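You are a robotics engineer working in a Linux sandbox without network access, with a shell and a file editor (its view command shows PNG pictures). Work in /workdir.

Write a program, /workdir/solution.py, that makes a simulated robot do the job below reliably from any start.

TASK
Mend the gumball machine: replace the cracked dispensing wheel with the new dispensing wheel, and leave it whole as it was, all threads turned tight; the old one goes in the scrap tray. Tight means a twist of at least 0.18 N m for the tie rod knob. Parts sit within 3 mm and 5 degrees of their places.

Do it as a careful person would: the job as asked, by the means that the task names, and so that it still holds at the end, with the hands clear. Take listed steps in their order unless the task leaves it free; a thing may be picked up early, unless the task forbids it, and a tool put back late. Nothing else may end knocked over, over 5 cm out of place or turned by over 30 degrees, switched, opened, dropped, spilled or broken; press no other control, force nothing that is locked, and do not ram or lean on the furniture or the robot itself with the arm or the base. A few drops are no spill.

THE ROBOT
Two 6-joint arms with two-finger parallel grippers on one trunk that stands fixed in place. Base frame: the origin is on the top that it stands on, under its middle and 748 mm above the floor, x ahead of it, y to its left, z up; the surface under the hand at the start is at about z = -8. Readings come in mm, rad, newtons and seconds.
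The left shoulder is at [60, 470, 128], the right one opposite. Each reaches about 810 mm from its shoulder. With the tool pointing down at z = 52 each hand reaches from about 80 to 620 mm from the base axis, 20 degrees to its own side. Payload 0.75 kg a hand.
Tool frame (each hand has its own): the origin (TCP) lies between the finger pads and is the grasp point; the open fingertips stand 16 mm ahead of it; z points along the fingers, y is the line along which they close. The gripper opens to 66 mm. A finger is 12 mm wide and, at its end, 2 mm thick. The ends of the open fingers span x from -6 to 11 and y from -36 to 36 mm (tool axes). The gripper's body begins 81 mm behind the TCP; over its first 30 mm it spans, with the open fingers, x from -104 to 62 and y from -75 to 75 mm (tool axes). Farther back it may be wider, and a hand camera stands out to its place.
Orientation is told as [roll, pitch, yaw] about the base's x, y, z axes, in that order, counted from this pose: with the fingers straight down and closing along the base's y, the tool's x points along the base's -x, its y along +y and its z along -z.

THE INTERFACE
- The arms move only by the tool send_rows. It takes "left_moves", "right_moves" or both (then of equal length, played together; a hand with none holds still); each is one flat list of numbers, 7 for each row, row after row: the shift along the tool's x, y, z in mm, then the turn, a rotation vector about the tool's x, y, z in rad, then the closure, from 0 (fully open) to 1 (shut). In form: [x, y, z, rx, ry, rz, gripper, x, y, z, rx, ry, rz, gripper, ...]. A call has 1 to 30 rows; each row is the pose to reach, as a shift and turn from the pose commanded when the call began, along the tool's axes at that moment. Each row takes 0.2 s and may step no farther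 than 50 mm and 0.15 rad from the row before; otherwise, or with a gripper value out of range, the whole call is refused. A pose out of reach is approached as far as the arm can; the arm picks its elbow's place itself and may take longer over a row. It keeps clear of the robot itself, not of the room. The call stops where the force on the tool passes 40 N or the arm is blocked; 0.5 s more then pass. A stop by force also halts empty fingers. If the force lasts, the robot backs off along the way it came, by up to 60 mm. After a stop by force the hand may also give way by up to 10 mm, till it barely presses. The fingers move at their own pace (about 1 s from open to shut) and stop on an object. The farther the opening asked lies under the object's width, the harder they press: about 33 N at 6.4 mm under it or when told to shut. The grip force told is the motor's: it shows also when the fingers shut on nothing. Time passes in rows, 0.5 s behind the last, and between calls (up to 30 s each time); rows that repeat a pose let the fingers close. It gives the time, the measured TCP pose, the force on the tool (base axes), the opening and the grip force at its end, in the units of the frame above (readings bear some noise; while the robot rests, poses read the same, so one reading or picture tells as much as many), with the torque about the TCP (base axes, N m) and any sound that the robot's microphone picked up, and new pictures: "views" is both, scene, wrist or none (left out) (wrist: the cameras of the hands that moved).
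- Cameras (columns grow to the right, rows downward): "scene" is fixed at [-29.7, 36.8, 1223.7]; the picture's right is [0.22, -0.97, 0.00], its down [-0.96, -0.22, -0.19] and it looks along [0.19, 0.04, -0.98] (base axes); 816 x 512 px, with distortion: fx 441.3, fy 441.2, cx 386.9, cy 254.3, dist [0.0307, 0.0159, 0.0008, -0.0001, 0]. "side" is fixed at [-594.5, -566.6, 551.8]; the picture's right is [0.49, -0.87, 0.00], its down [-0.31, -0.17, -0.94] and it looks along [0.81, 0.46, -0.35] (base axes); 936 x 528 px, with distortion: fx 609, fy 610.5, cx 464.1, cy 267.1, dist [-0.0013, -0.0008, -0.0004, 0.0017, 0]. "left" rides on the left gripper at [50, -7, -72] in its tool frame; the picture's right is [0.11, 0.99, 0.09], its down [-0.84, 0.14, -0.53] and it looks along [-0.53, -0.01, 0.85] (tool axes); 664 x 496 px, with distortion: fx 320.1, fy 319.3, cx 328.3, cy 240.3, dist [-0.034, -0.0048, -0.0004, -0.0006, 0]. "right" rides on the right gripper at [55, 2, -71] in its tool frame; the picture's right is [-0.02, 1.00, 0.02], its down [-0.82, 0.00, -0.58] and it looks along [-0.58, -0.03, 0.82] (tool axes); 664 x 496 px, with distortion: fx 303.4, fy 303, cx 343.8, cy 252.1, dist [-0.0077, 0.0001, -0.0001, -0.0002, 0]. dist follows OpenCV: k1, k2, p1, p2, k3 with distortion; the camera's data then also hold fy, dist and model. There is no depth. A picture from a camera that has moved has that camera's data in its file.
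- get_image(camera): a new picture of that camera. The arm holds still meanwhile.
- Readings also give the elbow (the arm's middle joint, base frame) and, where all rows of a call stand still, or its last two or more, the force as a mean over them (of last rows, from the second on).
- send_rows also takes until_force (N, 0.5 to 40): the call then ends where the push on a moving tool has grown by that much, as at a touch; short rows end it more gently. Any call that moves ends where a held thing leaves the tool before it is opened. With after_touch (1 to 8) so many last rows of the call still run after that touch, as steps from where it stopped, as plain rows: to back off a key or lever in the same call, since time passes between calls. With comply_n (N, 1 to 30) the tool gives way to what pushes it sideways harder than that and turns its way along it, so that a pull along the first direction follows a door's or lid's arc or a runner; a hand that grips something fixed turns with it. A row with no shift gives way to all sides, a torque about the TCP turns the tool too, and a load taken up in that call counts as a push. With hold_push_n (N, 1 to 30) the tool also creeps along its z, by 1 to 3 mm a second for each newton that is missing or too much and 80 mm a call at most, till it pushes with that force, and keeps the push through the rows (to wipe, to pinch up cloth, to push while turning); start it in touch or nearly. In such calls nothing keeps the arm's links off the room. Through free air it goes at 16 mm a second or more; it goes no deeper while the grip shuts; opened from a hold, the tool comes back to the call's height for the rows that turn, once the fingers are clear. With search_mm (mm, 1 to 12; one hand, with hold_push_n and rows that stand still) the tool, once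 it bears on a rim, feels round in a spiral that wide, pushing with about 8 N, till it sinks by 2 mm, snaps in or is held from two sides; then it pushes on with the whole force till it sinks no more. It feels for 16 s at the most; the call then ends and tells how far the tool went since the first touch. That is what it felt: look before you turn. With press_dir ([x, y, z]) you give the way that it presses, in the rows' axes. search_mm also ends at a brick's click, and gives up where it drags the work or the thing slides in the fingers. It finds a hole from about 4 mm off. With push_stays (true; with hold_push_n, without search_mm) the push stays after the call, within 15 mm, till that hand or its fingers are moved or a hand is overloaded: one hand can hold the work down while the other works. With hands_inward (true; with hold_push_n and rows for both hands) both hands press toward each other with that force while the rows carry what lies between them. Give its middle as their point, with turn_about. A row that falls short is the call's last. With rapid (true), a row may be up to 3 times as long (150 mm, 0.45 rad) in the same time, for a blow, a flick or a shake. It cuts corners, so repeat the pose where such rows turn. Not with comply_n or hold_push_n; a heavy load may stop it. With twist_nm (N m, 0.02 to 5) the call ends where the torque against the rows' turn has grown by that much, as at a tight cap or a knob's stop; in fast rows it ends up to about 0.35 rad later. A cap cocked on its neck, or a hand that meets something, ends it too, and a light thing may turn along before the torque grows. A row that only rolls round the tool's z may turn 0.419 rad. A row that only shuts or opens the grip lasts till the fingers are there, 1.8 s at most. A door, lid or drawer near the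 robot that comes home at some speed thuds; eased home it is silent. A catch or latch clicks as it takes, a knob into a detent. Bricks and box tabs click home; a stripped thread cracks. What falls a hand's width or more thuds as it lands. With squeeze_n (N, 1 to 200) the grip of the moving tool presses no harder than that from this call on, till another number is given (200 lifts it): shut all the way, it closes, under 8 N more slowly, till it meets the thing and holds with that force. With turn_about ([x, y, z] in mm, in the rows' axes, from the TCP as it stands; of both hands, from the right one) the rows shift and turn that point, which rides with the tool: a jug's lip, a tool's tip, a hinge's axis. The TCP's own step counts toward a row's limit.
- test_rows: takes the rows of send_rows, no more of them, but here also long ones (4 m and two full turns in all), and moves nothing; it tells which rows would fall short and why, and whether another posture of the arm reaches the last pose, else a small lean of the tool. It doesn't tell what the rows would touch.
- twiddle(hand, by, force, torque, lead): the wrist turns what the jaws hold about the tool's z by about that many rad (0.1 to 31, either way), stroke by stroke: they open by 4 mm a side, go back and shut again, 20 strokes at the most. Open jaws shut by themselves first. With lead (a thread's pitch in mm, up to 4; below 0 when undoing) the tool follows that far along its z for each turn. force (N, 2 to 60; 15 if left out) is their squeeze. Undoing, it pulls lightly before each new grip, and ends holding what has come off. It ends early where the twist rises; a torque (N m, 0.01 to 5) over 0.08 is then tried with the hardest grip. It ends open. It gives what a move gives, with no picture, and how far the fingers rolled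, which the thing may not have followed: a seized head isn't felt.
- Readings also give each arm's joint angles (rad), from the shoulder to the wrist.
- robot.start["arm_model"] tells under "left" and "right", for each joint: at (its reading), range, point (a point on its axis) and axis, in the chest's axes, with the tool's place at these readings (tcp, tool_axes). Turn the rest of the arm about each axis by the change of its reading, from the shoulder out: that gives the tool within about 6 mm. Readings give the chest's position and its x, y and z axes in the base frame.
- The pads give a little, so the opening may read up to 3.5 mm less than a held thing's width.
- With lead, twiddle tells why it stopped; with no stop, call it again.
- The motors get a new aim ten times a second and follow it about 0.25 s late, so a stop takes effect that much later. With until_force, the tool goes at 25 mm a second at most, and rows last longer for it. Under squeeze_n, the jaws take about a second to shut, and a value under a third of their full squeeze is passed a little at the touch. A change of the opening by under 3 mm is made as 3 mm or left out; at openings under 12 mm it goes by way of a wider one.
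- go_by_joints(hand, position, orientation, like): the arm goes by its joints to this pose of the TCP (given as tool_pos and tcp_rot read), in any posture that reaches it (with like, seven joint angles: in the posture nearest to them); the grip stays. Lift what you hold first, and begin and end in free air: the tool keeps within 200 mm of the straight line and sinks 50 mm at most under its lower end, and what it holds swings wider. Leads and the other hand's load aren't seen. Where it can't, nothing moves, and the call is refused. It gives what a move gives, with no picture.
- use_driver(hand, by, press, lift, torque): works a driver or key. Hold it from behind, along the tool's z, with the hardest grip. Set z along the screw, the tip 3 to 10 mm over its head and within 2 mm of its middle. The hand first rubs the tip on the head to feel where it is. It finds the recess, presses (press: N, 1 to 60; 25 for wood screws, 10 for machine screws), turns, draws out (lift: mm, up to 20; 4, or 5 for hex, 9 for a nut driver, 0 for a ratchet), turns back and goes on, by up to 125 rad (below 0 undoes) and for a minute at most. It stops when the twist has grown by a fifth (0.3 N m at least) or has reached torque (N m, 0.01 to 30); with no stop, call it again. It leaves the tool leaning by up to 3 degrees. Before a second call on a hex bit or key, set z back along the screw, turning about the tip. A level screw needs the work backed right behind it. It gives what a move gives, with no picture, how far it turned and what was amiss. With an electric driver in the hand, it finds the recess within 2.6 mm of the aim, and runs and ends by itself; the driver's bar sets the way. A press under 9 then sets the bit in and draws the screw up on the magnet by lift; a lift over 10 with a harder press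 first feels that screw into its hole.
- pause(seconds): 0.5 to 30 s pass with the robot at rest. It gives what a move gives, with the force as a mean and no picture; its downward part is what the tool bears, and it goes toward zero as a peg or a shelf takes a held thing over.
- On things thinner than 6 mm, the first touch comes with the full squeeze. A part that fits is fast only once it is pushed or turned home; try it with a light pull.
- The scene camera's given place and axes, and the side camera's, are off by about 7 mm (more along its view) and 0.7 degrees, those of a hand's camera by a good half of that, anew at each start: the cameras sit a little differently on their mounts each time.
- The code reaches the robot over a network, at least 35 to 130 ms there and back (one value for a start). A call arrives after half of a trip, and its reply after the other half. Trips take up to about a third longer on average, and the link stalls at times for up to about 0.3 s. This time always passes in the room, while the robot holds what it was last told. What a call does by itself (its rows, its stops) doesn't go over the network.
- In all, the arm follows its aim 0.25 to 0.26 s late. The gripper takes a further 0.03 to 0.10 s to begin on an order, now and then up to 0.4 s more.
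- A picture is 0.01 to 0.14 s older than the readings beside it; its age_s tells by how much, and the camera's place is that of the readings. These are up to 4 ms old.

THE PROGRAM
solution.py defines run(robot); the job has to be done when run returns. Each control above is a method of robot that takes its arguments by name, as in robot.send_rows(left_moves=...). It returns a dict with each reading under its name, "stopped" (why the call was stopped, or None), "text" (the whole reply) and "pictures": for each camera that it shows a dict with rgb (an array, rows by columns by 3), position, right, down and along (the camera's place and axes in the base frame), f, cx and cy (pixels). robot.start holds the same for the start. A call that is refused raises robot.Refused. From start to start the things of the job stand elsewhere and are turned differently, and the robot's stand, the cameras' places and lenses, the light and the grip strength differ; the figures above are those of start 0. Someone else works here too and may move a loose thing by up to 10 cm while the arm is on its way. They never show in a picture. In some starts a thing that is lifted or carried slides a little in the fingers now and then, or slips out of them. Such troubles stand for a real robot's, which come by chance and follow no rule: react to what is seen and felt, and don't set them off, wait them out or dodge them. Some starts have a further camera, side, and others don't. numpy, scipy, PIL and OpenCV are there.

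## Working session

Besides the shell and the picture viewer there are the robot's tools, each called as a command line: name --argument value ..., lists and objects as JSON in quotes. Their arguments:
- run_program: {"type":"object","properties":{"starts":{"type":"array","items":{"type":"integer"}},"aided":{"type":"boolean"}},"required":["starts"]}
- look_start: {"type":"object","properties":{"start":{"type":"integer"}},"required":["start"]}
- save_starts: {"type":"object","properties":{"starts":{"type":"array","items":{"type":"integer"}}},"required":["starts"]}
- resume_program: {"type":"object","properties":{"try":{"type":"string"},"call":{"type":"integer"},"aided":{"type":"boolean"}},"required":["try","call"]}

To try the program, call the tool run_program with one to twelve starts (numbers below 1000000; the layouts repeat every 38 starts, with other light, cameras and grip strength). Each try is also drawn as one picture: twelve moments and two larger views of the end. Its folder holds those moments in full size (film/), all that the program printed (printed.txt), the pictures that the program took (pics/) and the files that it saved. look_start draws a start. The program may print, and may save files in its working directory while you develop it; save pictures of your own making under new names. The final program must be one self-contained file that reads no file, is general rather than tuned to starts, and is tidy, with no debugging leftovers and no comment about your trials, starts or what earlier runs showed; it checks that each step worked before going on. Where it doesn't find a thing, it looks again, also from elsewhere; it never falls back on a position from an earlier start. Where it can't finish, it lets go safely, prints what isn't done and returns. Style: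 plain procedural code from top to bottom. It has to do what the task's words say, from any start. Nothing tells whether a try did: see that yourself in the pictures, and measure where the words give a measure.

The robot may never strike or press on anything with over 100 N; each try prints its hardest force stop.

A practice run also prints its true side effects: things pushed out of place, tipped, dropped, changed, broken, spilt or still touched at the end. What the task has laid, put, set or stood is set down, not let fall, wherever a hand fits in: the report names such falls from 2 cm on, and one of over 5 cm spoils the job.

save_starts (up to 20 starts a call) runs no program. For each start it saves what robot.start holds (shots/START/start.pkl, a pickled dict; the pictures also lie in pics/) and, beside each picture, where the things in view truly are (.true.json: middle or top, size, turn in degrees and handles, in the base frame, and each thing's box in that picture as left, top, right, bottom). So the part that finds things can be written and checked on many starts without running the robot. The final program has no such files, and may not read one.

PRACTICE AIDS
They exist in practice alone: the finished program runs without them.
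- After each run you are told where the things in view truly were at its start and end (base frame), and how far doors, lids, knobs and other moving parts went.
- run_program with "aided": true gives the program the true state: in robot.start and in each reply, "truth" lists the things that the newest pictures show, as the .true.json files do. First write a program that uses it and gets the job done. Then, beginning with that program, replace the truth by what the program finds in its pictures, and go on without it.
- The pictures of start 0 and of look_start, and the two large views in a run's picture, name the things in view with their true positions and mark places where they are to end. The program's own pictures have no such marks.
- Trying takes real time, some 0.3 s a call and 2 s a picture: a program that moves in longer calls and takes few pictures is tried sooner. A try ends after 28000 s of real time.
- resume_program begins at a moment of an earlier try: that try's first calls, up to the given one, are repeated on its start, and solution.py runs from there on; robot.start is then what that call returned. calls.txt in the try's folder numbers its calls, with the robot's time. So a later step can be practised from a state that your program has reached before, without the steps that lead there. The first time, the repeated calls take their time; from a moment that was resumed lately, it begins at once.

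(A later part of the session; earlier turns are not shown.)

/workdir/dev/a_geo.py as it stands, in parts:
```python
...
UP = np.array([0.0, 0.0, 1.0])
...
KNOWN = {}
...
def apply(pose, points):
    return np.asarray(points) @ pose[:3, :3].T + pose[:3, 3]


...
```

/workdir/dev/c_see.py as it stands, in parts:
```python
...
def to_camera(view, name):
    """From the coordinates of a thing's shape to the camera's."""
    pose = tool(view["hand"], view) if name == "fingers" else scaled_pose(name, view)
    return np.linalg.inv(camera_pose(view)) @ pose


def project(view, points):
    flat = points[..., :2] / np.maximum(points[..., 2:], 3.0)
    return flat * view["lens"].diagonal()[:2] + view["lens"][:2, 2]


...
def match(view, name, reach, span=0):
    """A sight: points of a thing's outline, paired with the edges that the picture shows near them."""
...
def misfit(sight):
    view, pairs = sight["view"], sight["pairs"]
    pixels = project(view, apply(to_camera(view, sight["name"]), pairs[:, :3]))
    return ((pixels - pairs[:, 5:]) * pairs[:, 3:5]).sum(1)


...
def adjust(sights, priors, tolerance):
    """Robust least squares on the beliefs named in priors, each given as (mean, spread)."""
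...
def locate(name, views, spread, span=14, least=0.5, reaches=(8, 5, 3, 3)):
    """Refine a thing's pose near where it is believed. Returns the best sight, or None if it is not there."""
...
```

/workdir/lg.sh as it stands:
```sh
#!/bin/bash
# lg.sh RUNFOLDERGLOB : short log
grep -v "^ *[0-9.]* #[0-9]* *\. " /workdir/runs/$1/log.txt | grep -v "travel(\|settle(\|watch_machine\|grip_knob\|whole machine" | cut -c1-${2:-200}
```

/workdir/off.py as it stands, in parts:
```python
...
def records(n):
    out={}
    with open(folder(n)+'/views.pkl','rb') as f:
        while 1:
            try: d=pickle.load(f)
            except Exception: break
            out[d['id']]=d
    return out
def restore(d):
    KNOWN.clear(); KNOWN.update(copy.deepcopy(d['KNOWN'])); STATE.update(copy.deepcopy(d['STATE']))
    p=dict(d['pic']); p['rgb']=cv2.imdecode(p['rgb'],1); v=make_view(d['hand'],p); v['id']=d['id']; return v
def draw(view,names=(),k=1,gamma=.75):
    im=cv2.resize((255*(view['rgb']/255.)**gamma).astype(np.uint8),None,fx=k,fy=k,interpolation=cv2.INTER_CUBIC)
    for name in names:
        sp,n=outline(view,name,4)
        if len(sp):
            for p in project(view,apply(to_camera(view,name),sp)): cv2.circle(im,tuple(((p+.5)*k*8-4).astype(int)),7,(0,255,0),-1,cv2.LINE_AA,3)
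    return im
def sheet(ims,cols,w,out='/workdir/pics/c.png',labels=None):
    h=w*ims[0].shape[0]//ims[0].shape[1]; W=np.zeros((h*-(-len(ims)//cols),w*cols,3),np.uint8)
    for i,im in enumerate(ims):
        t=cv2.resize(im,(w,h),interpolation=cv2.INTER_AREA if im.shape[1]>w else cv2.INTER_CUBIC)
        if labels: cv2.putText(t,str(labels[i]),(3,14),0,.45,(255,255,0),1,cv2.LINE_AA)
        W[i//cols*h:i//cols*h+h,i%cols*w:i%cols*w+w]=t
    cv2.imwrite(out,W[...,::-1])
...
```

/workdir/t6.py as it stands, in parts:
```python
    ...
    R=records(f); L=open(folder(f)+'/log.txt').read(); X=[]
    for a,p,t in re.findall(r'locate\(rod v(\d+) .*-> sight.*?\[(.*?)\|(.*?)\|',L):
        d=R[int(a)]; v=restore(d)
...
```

View /workdir/runs/021_start31/film.png

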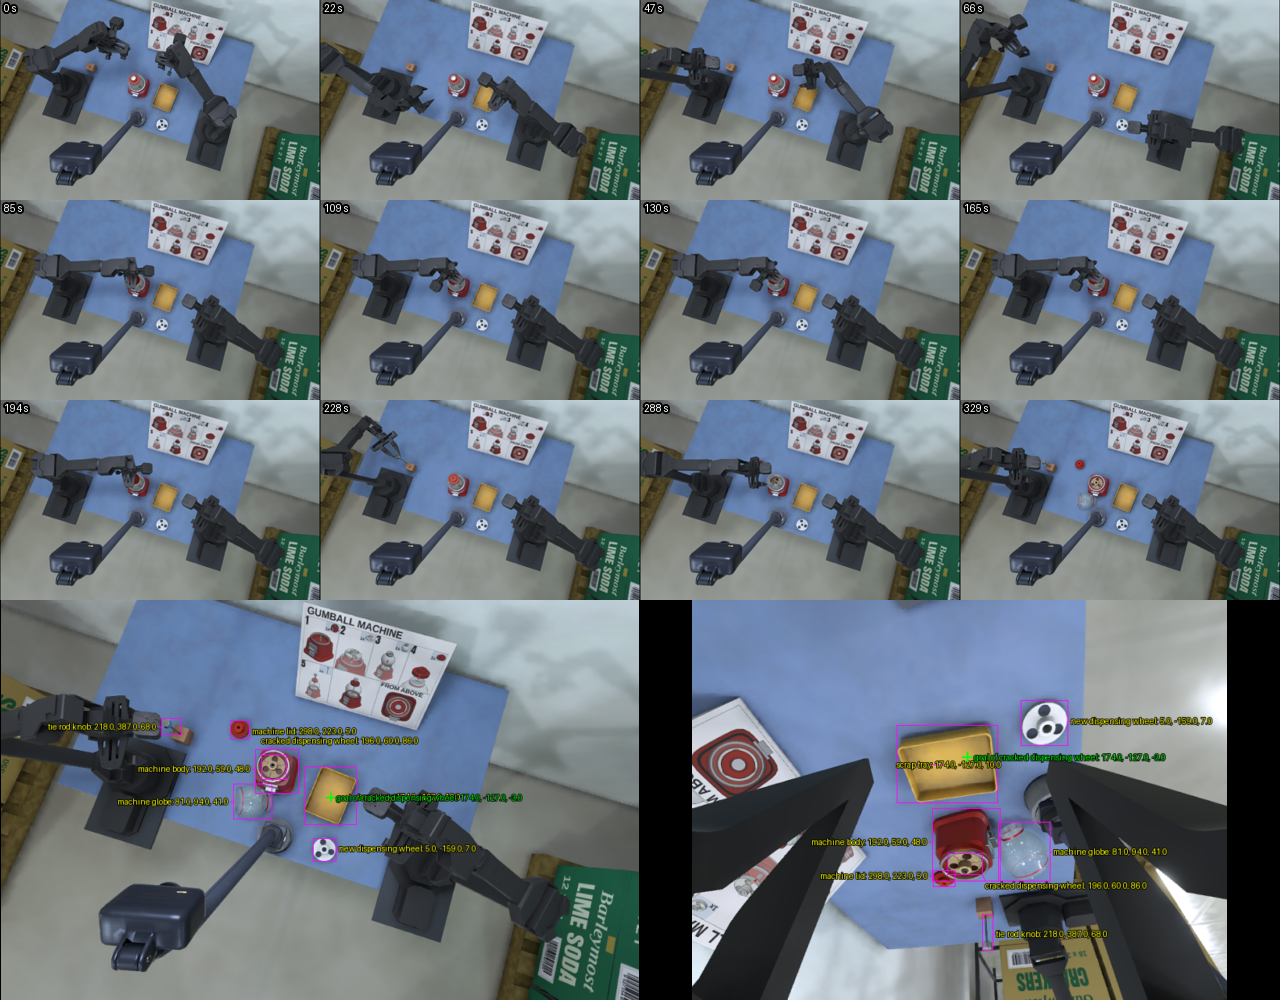

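```bash
cd /workdir; for s in 6 23 31; do ./lg.sh 021_start$s 175 | awk '/transfer\(.* rod/{p=1} /transfer\(.* lid|screw_in/{p=0} p' | grep -E "locate|lower ->" | sed 's/  */ /g; s/ 20 0.35//; s/| [01]\.... 1.00 [01]...//; s/locate//; s/-> sight//' | cut -d' ' -f4- | cut -c1-130 | head -24;  ./lg.sh 021_start$s 175 | grep "locate(stand v.*,v"| cut -c50-; done
```

```text
(lid v134) (1.00 n49) [196.7 85.3 188.1 | 0.0 0.0 -13.7 ] ERR [-4.3 2.3 0.2] yaw -104.0 tilt 0
(rod v134) (0.99 n114) [196.6 85.3 236.1 | 0.0 0.0 -13.7 ] ERR [-3.4 2.3 0.7] yaw 137.0 tilt 0
(rod v141 ) (0.98 n149) [214.2 426.5 191.1 | -1.1 0.3 -39.8 ] ERR [-3.1 2.2 -2.3] yaw 111.0 tilt 2
(stand v141 14 0.40) (1.00 n70) [211.0 417.5 -2.2 | 0.0 0.0 0.2 ]
lower -> 35.77 
(rod v152 ) (0.96 n151) [216.4 428.8 194.2 | 1.6 -0.1 -40.1 ] ERR [-2.5 2.7 -1.2] yaw 111.0 tilt 0
(stand v152 14 0.40) (1.00 n65) [210.7 417.8 -2.1 | 0.0 0.0 0.0 ]
lower -> 36.93 
(rod v162 ) (0.90 n153) [216.0 428.5 195.0 | 0.4 -0.6 -39.9 ] ERR [-2.4 3. -0.4] yaw 111.0 tilt 1
(stand v162 14 0.40) (1.00 n66) [210.7 417.5 -1.9 | 0.0 0.0 0.0 ]
lower -> 36.48 
(rod v173 ) (0.93 n152) [215.9 429.5 194.3 | 0.9 -0.6 -39.9 ] ERR [-3.4 2.5 -0.1] yaw 111.0 tilt 1
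(stand v173 14 0.40) (1.00 n67) [210.7 417.6 -1.7 | 0.0 0.0 0.1 ]
lower -> 36.46 
(rod v182 ) (0.96 n152) [214.5 430.3 194.5 | 0.2 -0.5 -39.8 ] ERR [-2.9 3.5 -0.9] yaw 111.0 tilt 2
(stand v182 14 0.40) (1.00 n70) [210.9 418.0 -1.6 | 0.0 0.0 0.2 ]
lower -> 36.51 
(rod v196 ) (0.94 n154) [216.0 429.2 194.2 | 0.3 -0.3 -40.2 ] ERR [-2.6 2.5 -0.2] yaw 111.0 tilt 1
(stand v196 14 0.40) (1.00 n68) [210.9 417.7 -1.6 | 0.0 0.0 0.1 ]
lower -> 36.20 
(rod v206 ) (0.93 n159) [214.8 429.4 194.1 | 1.6 -1.0 -39.9 ] ERR [-3.1 2.2 -1.3] yaw 111.0 tilt 1
(stand v206 14 0.40) (1.00 n69) [210.8 417.9 -1.5 | 0.0 0.0 0.1 ]
lower -> -1.57 
(rod v220) (0.89 n179) [207.6 418.5 137.7 | -0.3 -1.8 -39.7 ] ERR [-3.3 1.1 -1.7] yaw 112.0 tilt 2
ight(1.00 n82) [211.1 419.5 -2.3 | 0.0 0.0 0.2 | 0.874 1.00 0.95]
(lid v139) (0.95 n41) [213.9 71.7 186.4 | 0.0 0.0 -5.8 ] ERR [ 0.9 -4.3 0.3] yaw -96.0 tilt 0
(rod v139) (0.95 n104) [213.8 71.6 236.0 | 0.0 0.0 -5.8 ] ERR [ 1.8 -3.4 1.6] yaw 145.0 tilt 0
(rod v148 ) (0.95 n141) [259.3 381.3 192.1 | -0.9 0.0 -19.8 ] ERR [ 3.3 -3.8 2.7] yaw 132.0 tilt 2
(stand v148 14 0.40) (1.00 n61) [257.1 368.6 -1.0 | 0.0 0.0 -5.6 ]
lower -> 38.13 
(rod v161 ) (0.95 n140) [259.3 381.1 192.5 | 1.1 -0.5 -20.0 ] ERR [ 2.8 -4.7 2.1] yaw 131.0 tilt 0
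(stand v161 14 0.40) (1.00 n60) [257.2 368.4 -0.8 | 0.0 0.0 -5.5 ]
lower -> 37.67 
(rod v172 ) (0.94 n143) [258.7 380.5 192.4 | 1.9 -0.2 -20.2 ] ERR [ 4. -4.4 2. ] yaw 131.0 tilt 0
(stand v172 14 0.40) (1.00 n60) [257.0 368.4 -0.8 | 0.0 0.0 -5.7 ]
lower -> 0.77 
(rod v190) (0.92 n156) [258.0 371.9 138.4 | -0.7 0.1 -20.1 ] ERR [ 2.9 -3.9 1. ] yaw 131.0 tilt 2
(rod v440) (0.91 n158) [258.3 372.0 138.8 | -0.7 0.0 -20.1 ] ERR [ 3.2 -3.8 1.3] yaw 131.0 tilt 2
(rod v448 ) (0.90 n134) [210.5 84.9 351.0 | 1.6 0.4 -5.8 ] ERR [ 1. -2.3 1.6] yaw 145.0 tilt 0
(lid v448 14 0.30) (1.00 n40) [212.5 71.3 186.7 | -0.5 0.2 -6.2 ] ERR [ 0.6 -3.6 0.6] yaw -95.0 tilt 0
lower -> 5.31 
(rod v472 ) (0.91 n133) [208.6 85.8 355.5 | -0.5 -0.5 -6.0 ] ERR [ 1.1 -2.8 1.1] yaw 145.0 tilt 2
(lid v472 14 0.30) (1.00 n37) [212.5 68.9 187.2 | -0.5 0.2 -6.2 ] ERR [ 0.5 -4. 1.1] yaw -93.0 tilt 0
lower -> 5.58 
(rod v494 ) (0.91 n133) [211.2 81.7 355.7 | -0.1 0.3 -5.7 ] ERR [ 0.9 -3.3 1.3] yaw 145.0 tilt 1
(lid v494 14 0.30) (1.00 n40) [213.4 68.4 187.7 | -0.5 0.2 -6.2 ] ERR [ 0.4 -4.5 1.6] yaw -91.0 tilt 0
lower -> 0.88 
ight(1.00 n90) [257.3 370.2 -1.1 | 0.0 0.0 -5.3 | 0.861 1.00 0.97]
(lid v146) (1.00 n40) [199.0 56.2 182.2 | 0.0 0.0 5.5 ] ERR [ 3. -2.8 1. ] yaw -84.0 tilt 0
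(rod v146) (0.96 n105) [199.2 56.3 231.0 | 0.0 0.0 5.5 ] ERR [ 3.2 -2.7 0.9] yaw 156.0 tilt 0
(rod v153 ) (0.94 n151) [228.0 390.6 184.6 | -0.4 0.3 -30.1 ] ERR [ 4.6 -2.8 1.5] yaw 121.0 tilt 2
(stand v153 14 0.40) (0.86 n76) [221.8 381.8 -4.3 | 0.0 0.0 -0.9 ]
lower -> 37.39 
(rod v162 ) (0.93 n153) [228.6 391.8 190.2 | 0.8 -1.2 -30.1 ] ERR [ 3.9 -3.3 2.1] yaw 121.0 tilt 1
(stand v162 14 0.40) (0.80 n64) [221.6 381.8 -4.2 | 0.0 0.0 -1.0 ]
lower -> 37.13 
(rod v170 ) (0.95 n154) [228.5 392.6 187.9 | 0.7 -0.5 -30.2 ] ERR [ 4.1 -2.6 1.8] yaw 121.0 tilt 1
(stand v170 14 0.40) (0.87 n71) [221.7 381.7 -4.0 | 0.0 0.0 -1.1 ]
lower -> 0.29 
(rod v185) (0.88 n168) [222.1 384.9 134.1 | -1.0 -0.3 -30.2 ] ERR [ 4.4 -3.3 1. ] yaw 121.0 tilt 2
ight(1.00 n85) [221.7 382.8 -4.5 | 0.0 0.0 -0.9 | 0.857 1.00 0.97]
```

```bash
cd /workdir && cat > t4.py <<'E'
from off import *
ims=[]
for s,i in ((6,141),(6,152),(23,148),(31,153),(23,448),(23,472)):
    R=records('021_start%d'%s)
    v=restore(R[i]); locate('rod',[v],[6,6,4,.06,.06],20,.35,(12,8,5,3,3)); n='stand' if i<300 else 'lid'; locate(n,[v],[6,6,1],14,.3)
    c=project(v,apply(to_camera(v,'rod'),-110*UP)).astype(int)
    im=draw(v,['rod',n],5); ims.append(im[5*(c[1]-50):5*(c[1]+50),5*(c[0]-45):5*(c[0]+45)])
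sheet(ims,3,450)
cv2.imwrite('pics/d.png',draw(restore(records('021_start6')[141]),[])[...,::-1])
E
python3 t4.py
```

```text
(no output)
```

View /workdir/pics/c.png

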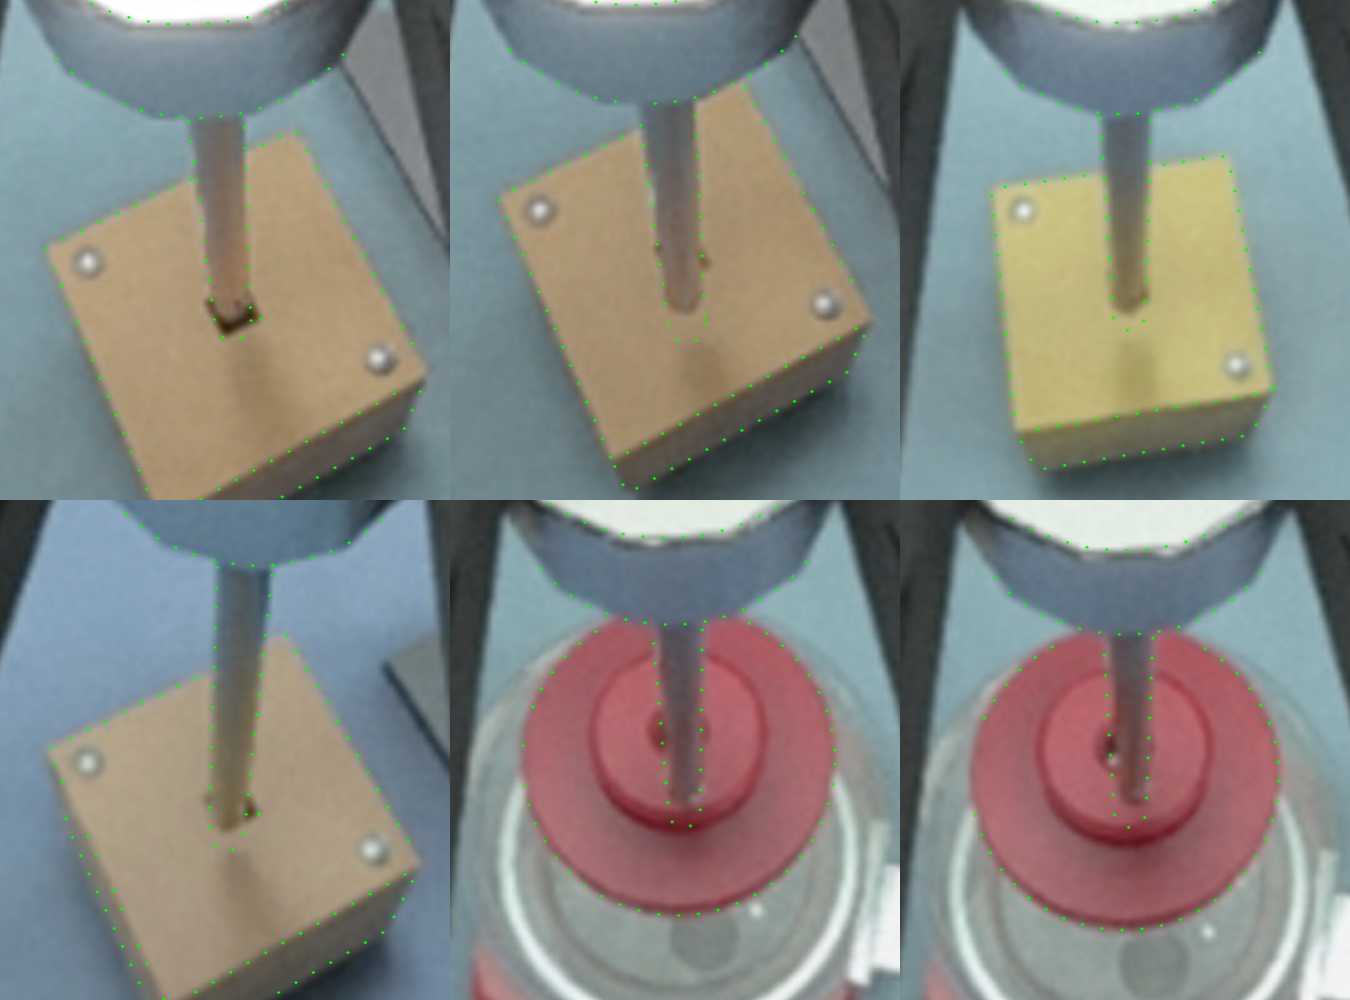

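```bash
cd /workdir && cat > t4.py <<'E'
from off import *
R=records('021_start6'); v=restore(R[152]); pr={'rod':(KNOWN['rod'].copy(),[6,6,4,.06,.06])}
for reach,span in ((12,20),(8,0),(5,0),(3,0)):
    s=match(v,'rod',reach,span); tip=s['pairs'][:,2]<-149.9
    print(reach,len(s['pairs']),misfit(s)[tip].round(1),s['pairs'][tip,4].round(1))
    if span: adjust([s],pr,40); print('   ',misfit(s)[tip].round(1))
    adjust([s],pr,reach/2.5); print('   ',misfit(s)[tip].round(1),KNOWN['rod'][:5]-pr['rod'][0][:5])
sheet([draw(v,['rod'],3)[500:1250,600:1400]],1,800)
E
python3 t4.py
```

```text
12 149 [0.6 1.3 2.1 2.4 2.4 1.7] [0.  0.5 0.9 1.  0.8 0.4]
    [0.5 0.7 1.1 1.4 1.5 1.3]
    [1.  1.2 1.5 1.6 1.5 1. ] [ 0.18 -0.04  0.2  -0.    0.  ]
8 149 [0.7 1.1 1.5 1.6 1.5 0.7] [0.  0.5 0.9 1.  0.8 0.4]
    [0.8 1.3 1.7 1.9 1.7 0.8] [ 0.16 -0.02  0.23 -0.    0.  ]
5 148 [0.8 1.3 1.8 1.9 1.7 0.9] [0.  0.5 0.9 1.  0.8 0.4]
    [1.1 2.3 3.3 3.5 3.  1.5] [0.16 0.04 0.42 0.01 0.  ]
3 149 [1.5 2.4 3.2 3.5 3.3 2.1] [0.  0.5 0.9 1.  0.8 0.4]
    [1.8 3.5 5.  5.4 4.8 2.8] [0.17 0.14 0.69 0.02 0.01]
```

View /workdir/pics/c.png

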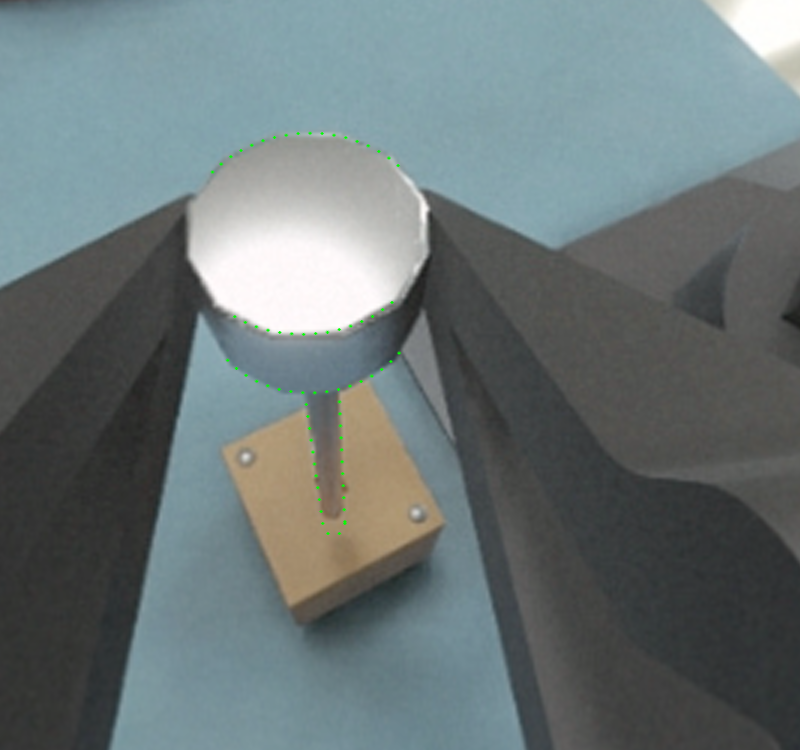

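```bash
cd /workdir && ls && wc -l dev/*.py && cat build.sh
```

```text
__pycache__
an1.py
an2.py
an3.py
an4.py
bak
blob.py
build.sh
crops.py
dev
ed.py
fing.py
lg.sh
m1.txt
m2.txt
mach.py
mock.py
mont.py
off.py
old
p1.py
p2.py
p3.py
p4.py
parts.py
pics
pm.py
runs
sfm.py
shots
sl.sh
solution.py
st.py
start0
summ.py
summ.txt
summ2.py
t1.py
t2.py
t3.py
t4.py
t5.py
t6.py
t7.py
tcal.py
yaws.py
  145 dev/a_geo.py
   77 dev/b_shapes.py
  214 dev/c_see.py
  238 dev/d_move.py
   24 dev/e1.py
   26 dev/e10.py
   22 dev/e11.py
   11 dev/e12.py
    9 dev/e13.py
   21 dev/e2.py
   19 dev/e3.py
   13 dev/e4.py
   13 dev/e5.py
   16 dev/e6.py
   10 dev/e7.py
   27 dev/e8.py
   22 dev/e9.py
  206 dev/e_find.py
  459 dev/f_job.py
   23 dev/kin.py
   39 dev/lib0.py
   78 dev/lib1.py
   32 dev/lib2.py
    6 dev/model0.py
   38 dev/x1.py
  114 dev/z_debug.py
 1902 total
#!/bin/bash
cd /workdir; cat dev/a_geo.py dev/b_shapes.py dev/c_see.py dev/d_move.py dev/e_find.py dev/f_job.py > solution.py
[ -n "$1" ] && cat dev/z_debug.py >> solution.py
[ -n "$2" ] && cat dev/$2.py >> solution.py
python3 -m py_compile solution.py && wc -l solution.py
```

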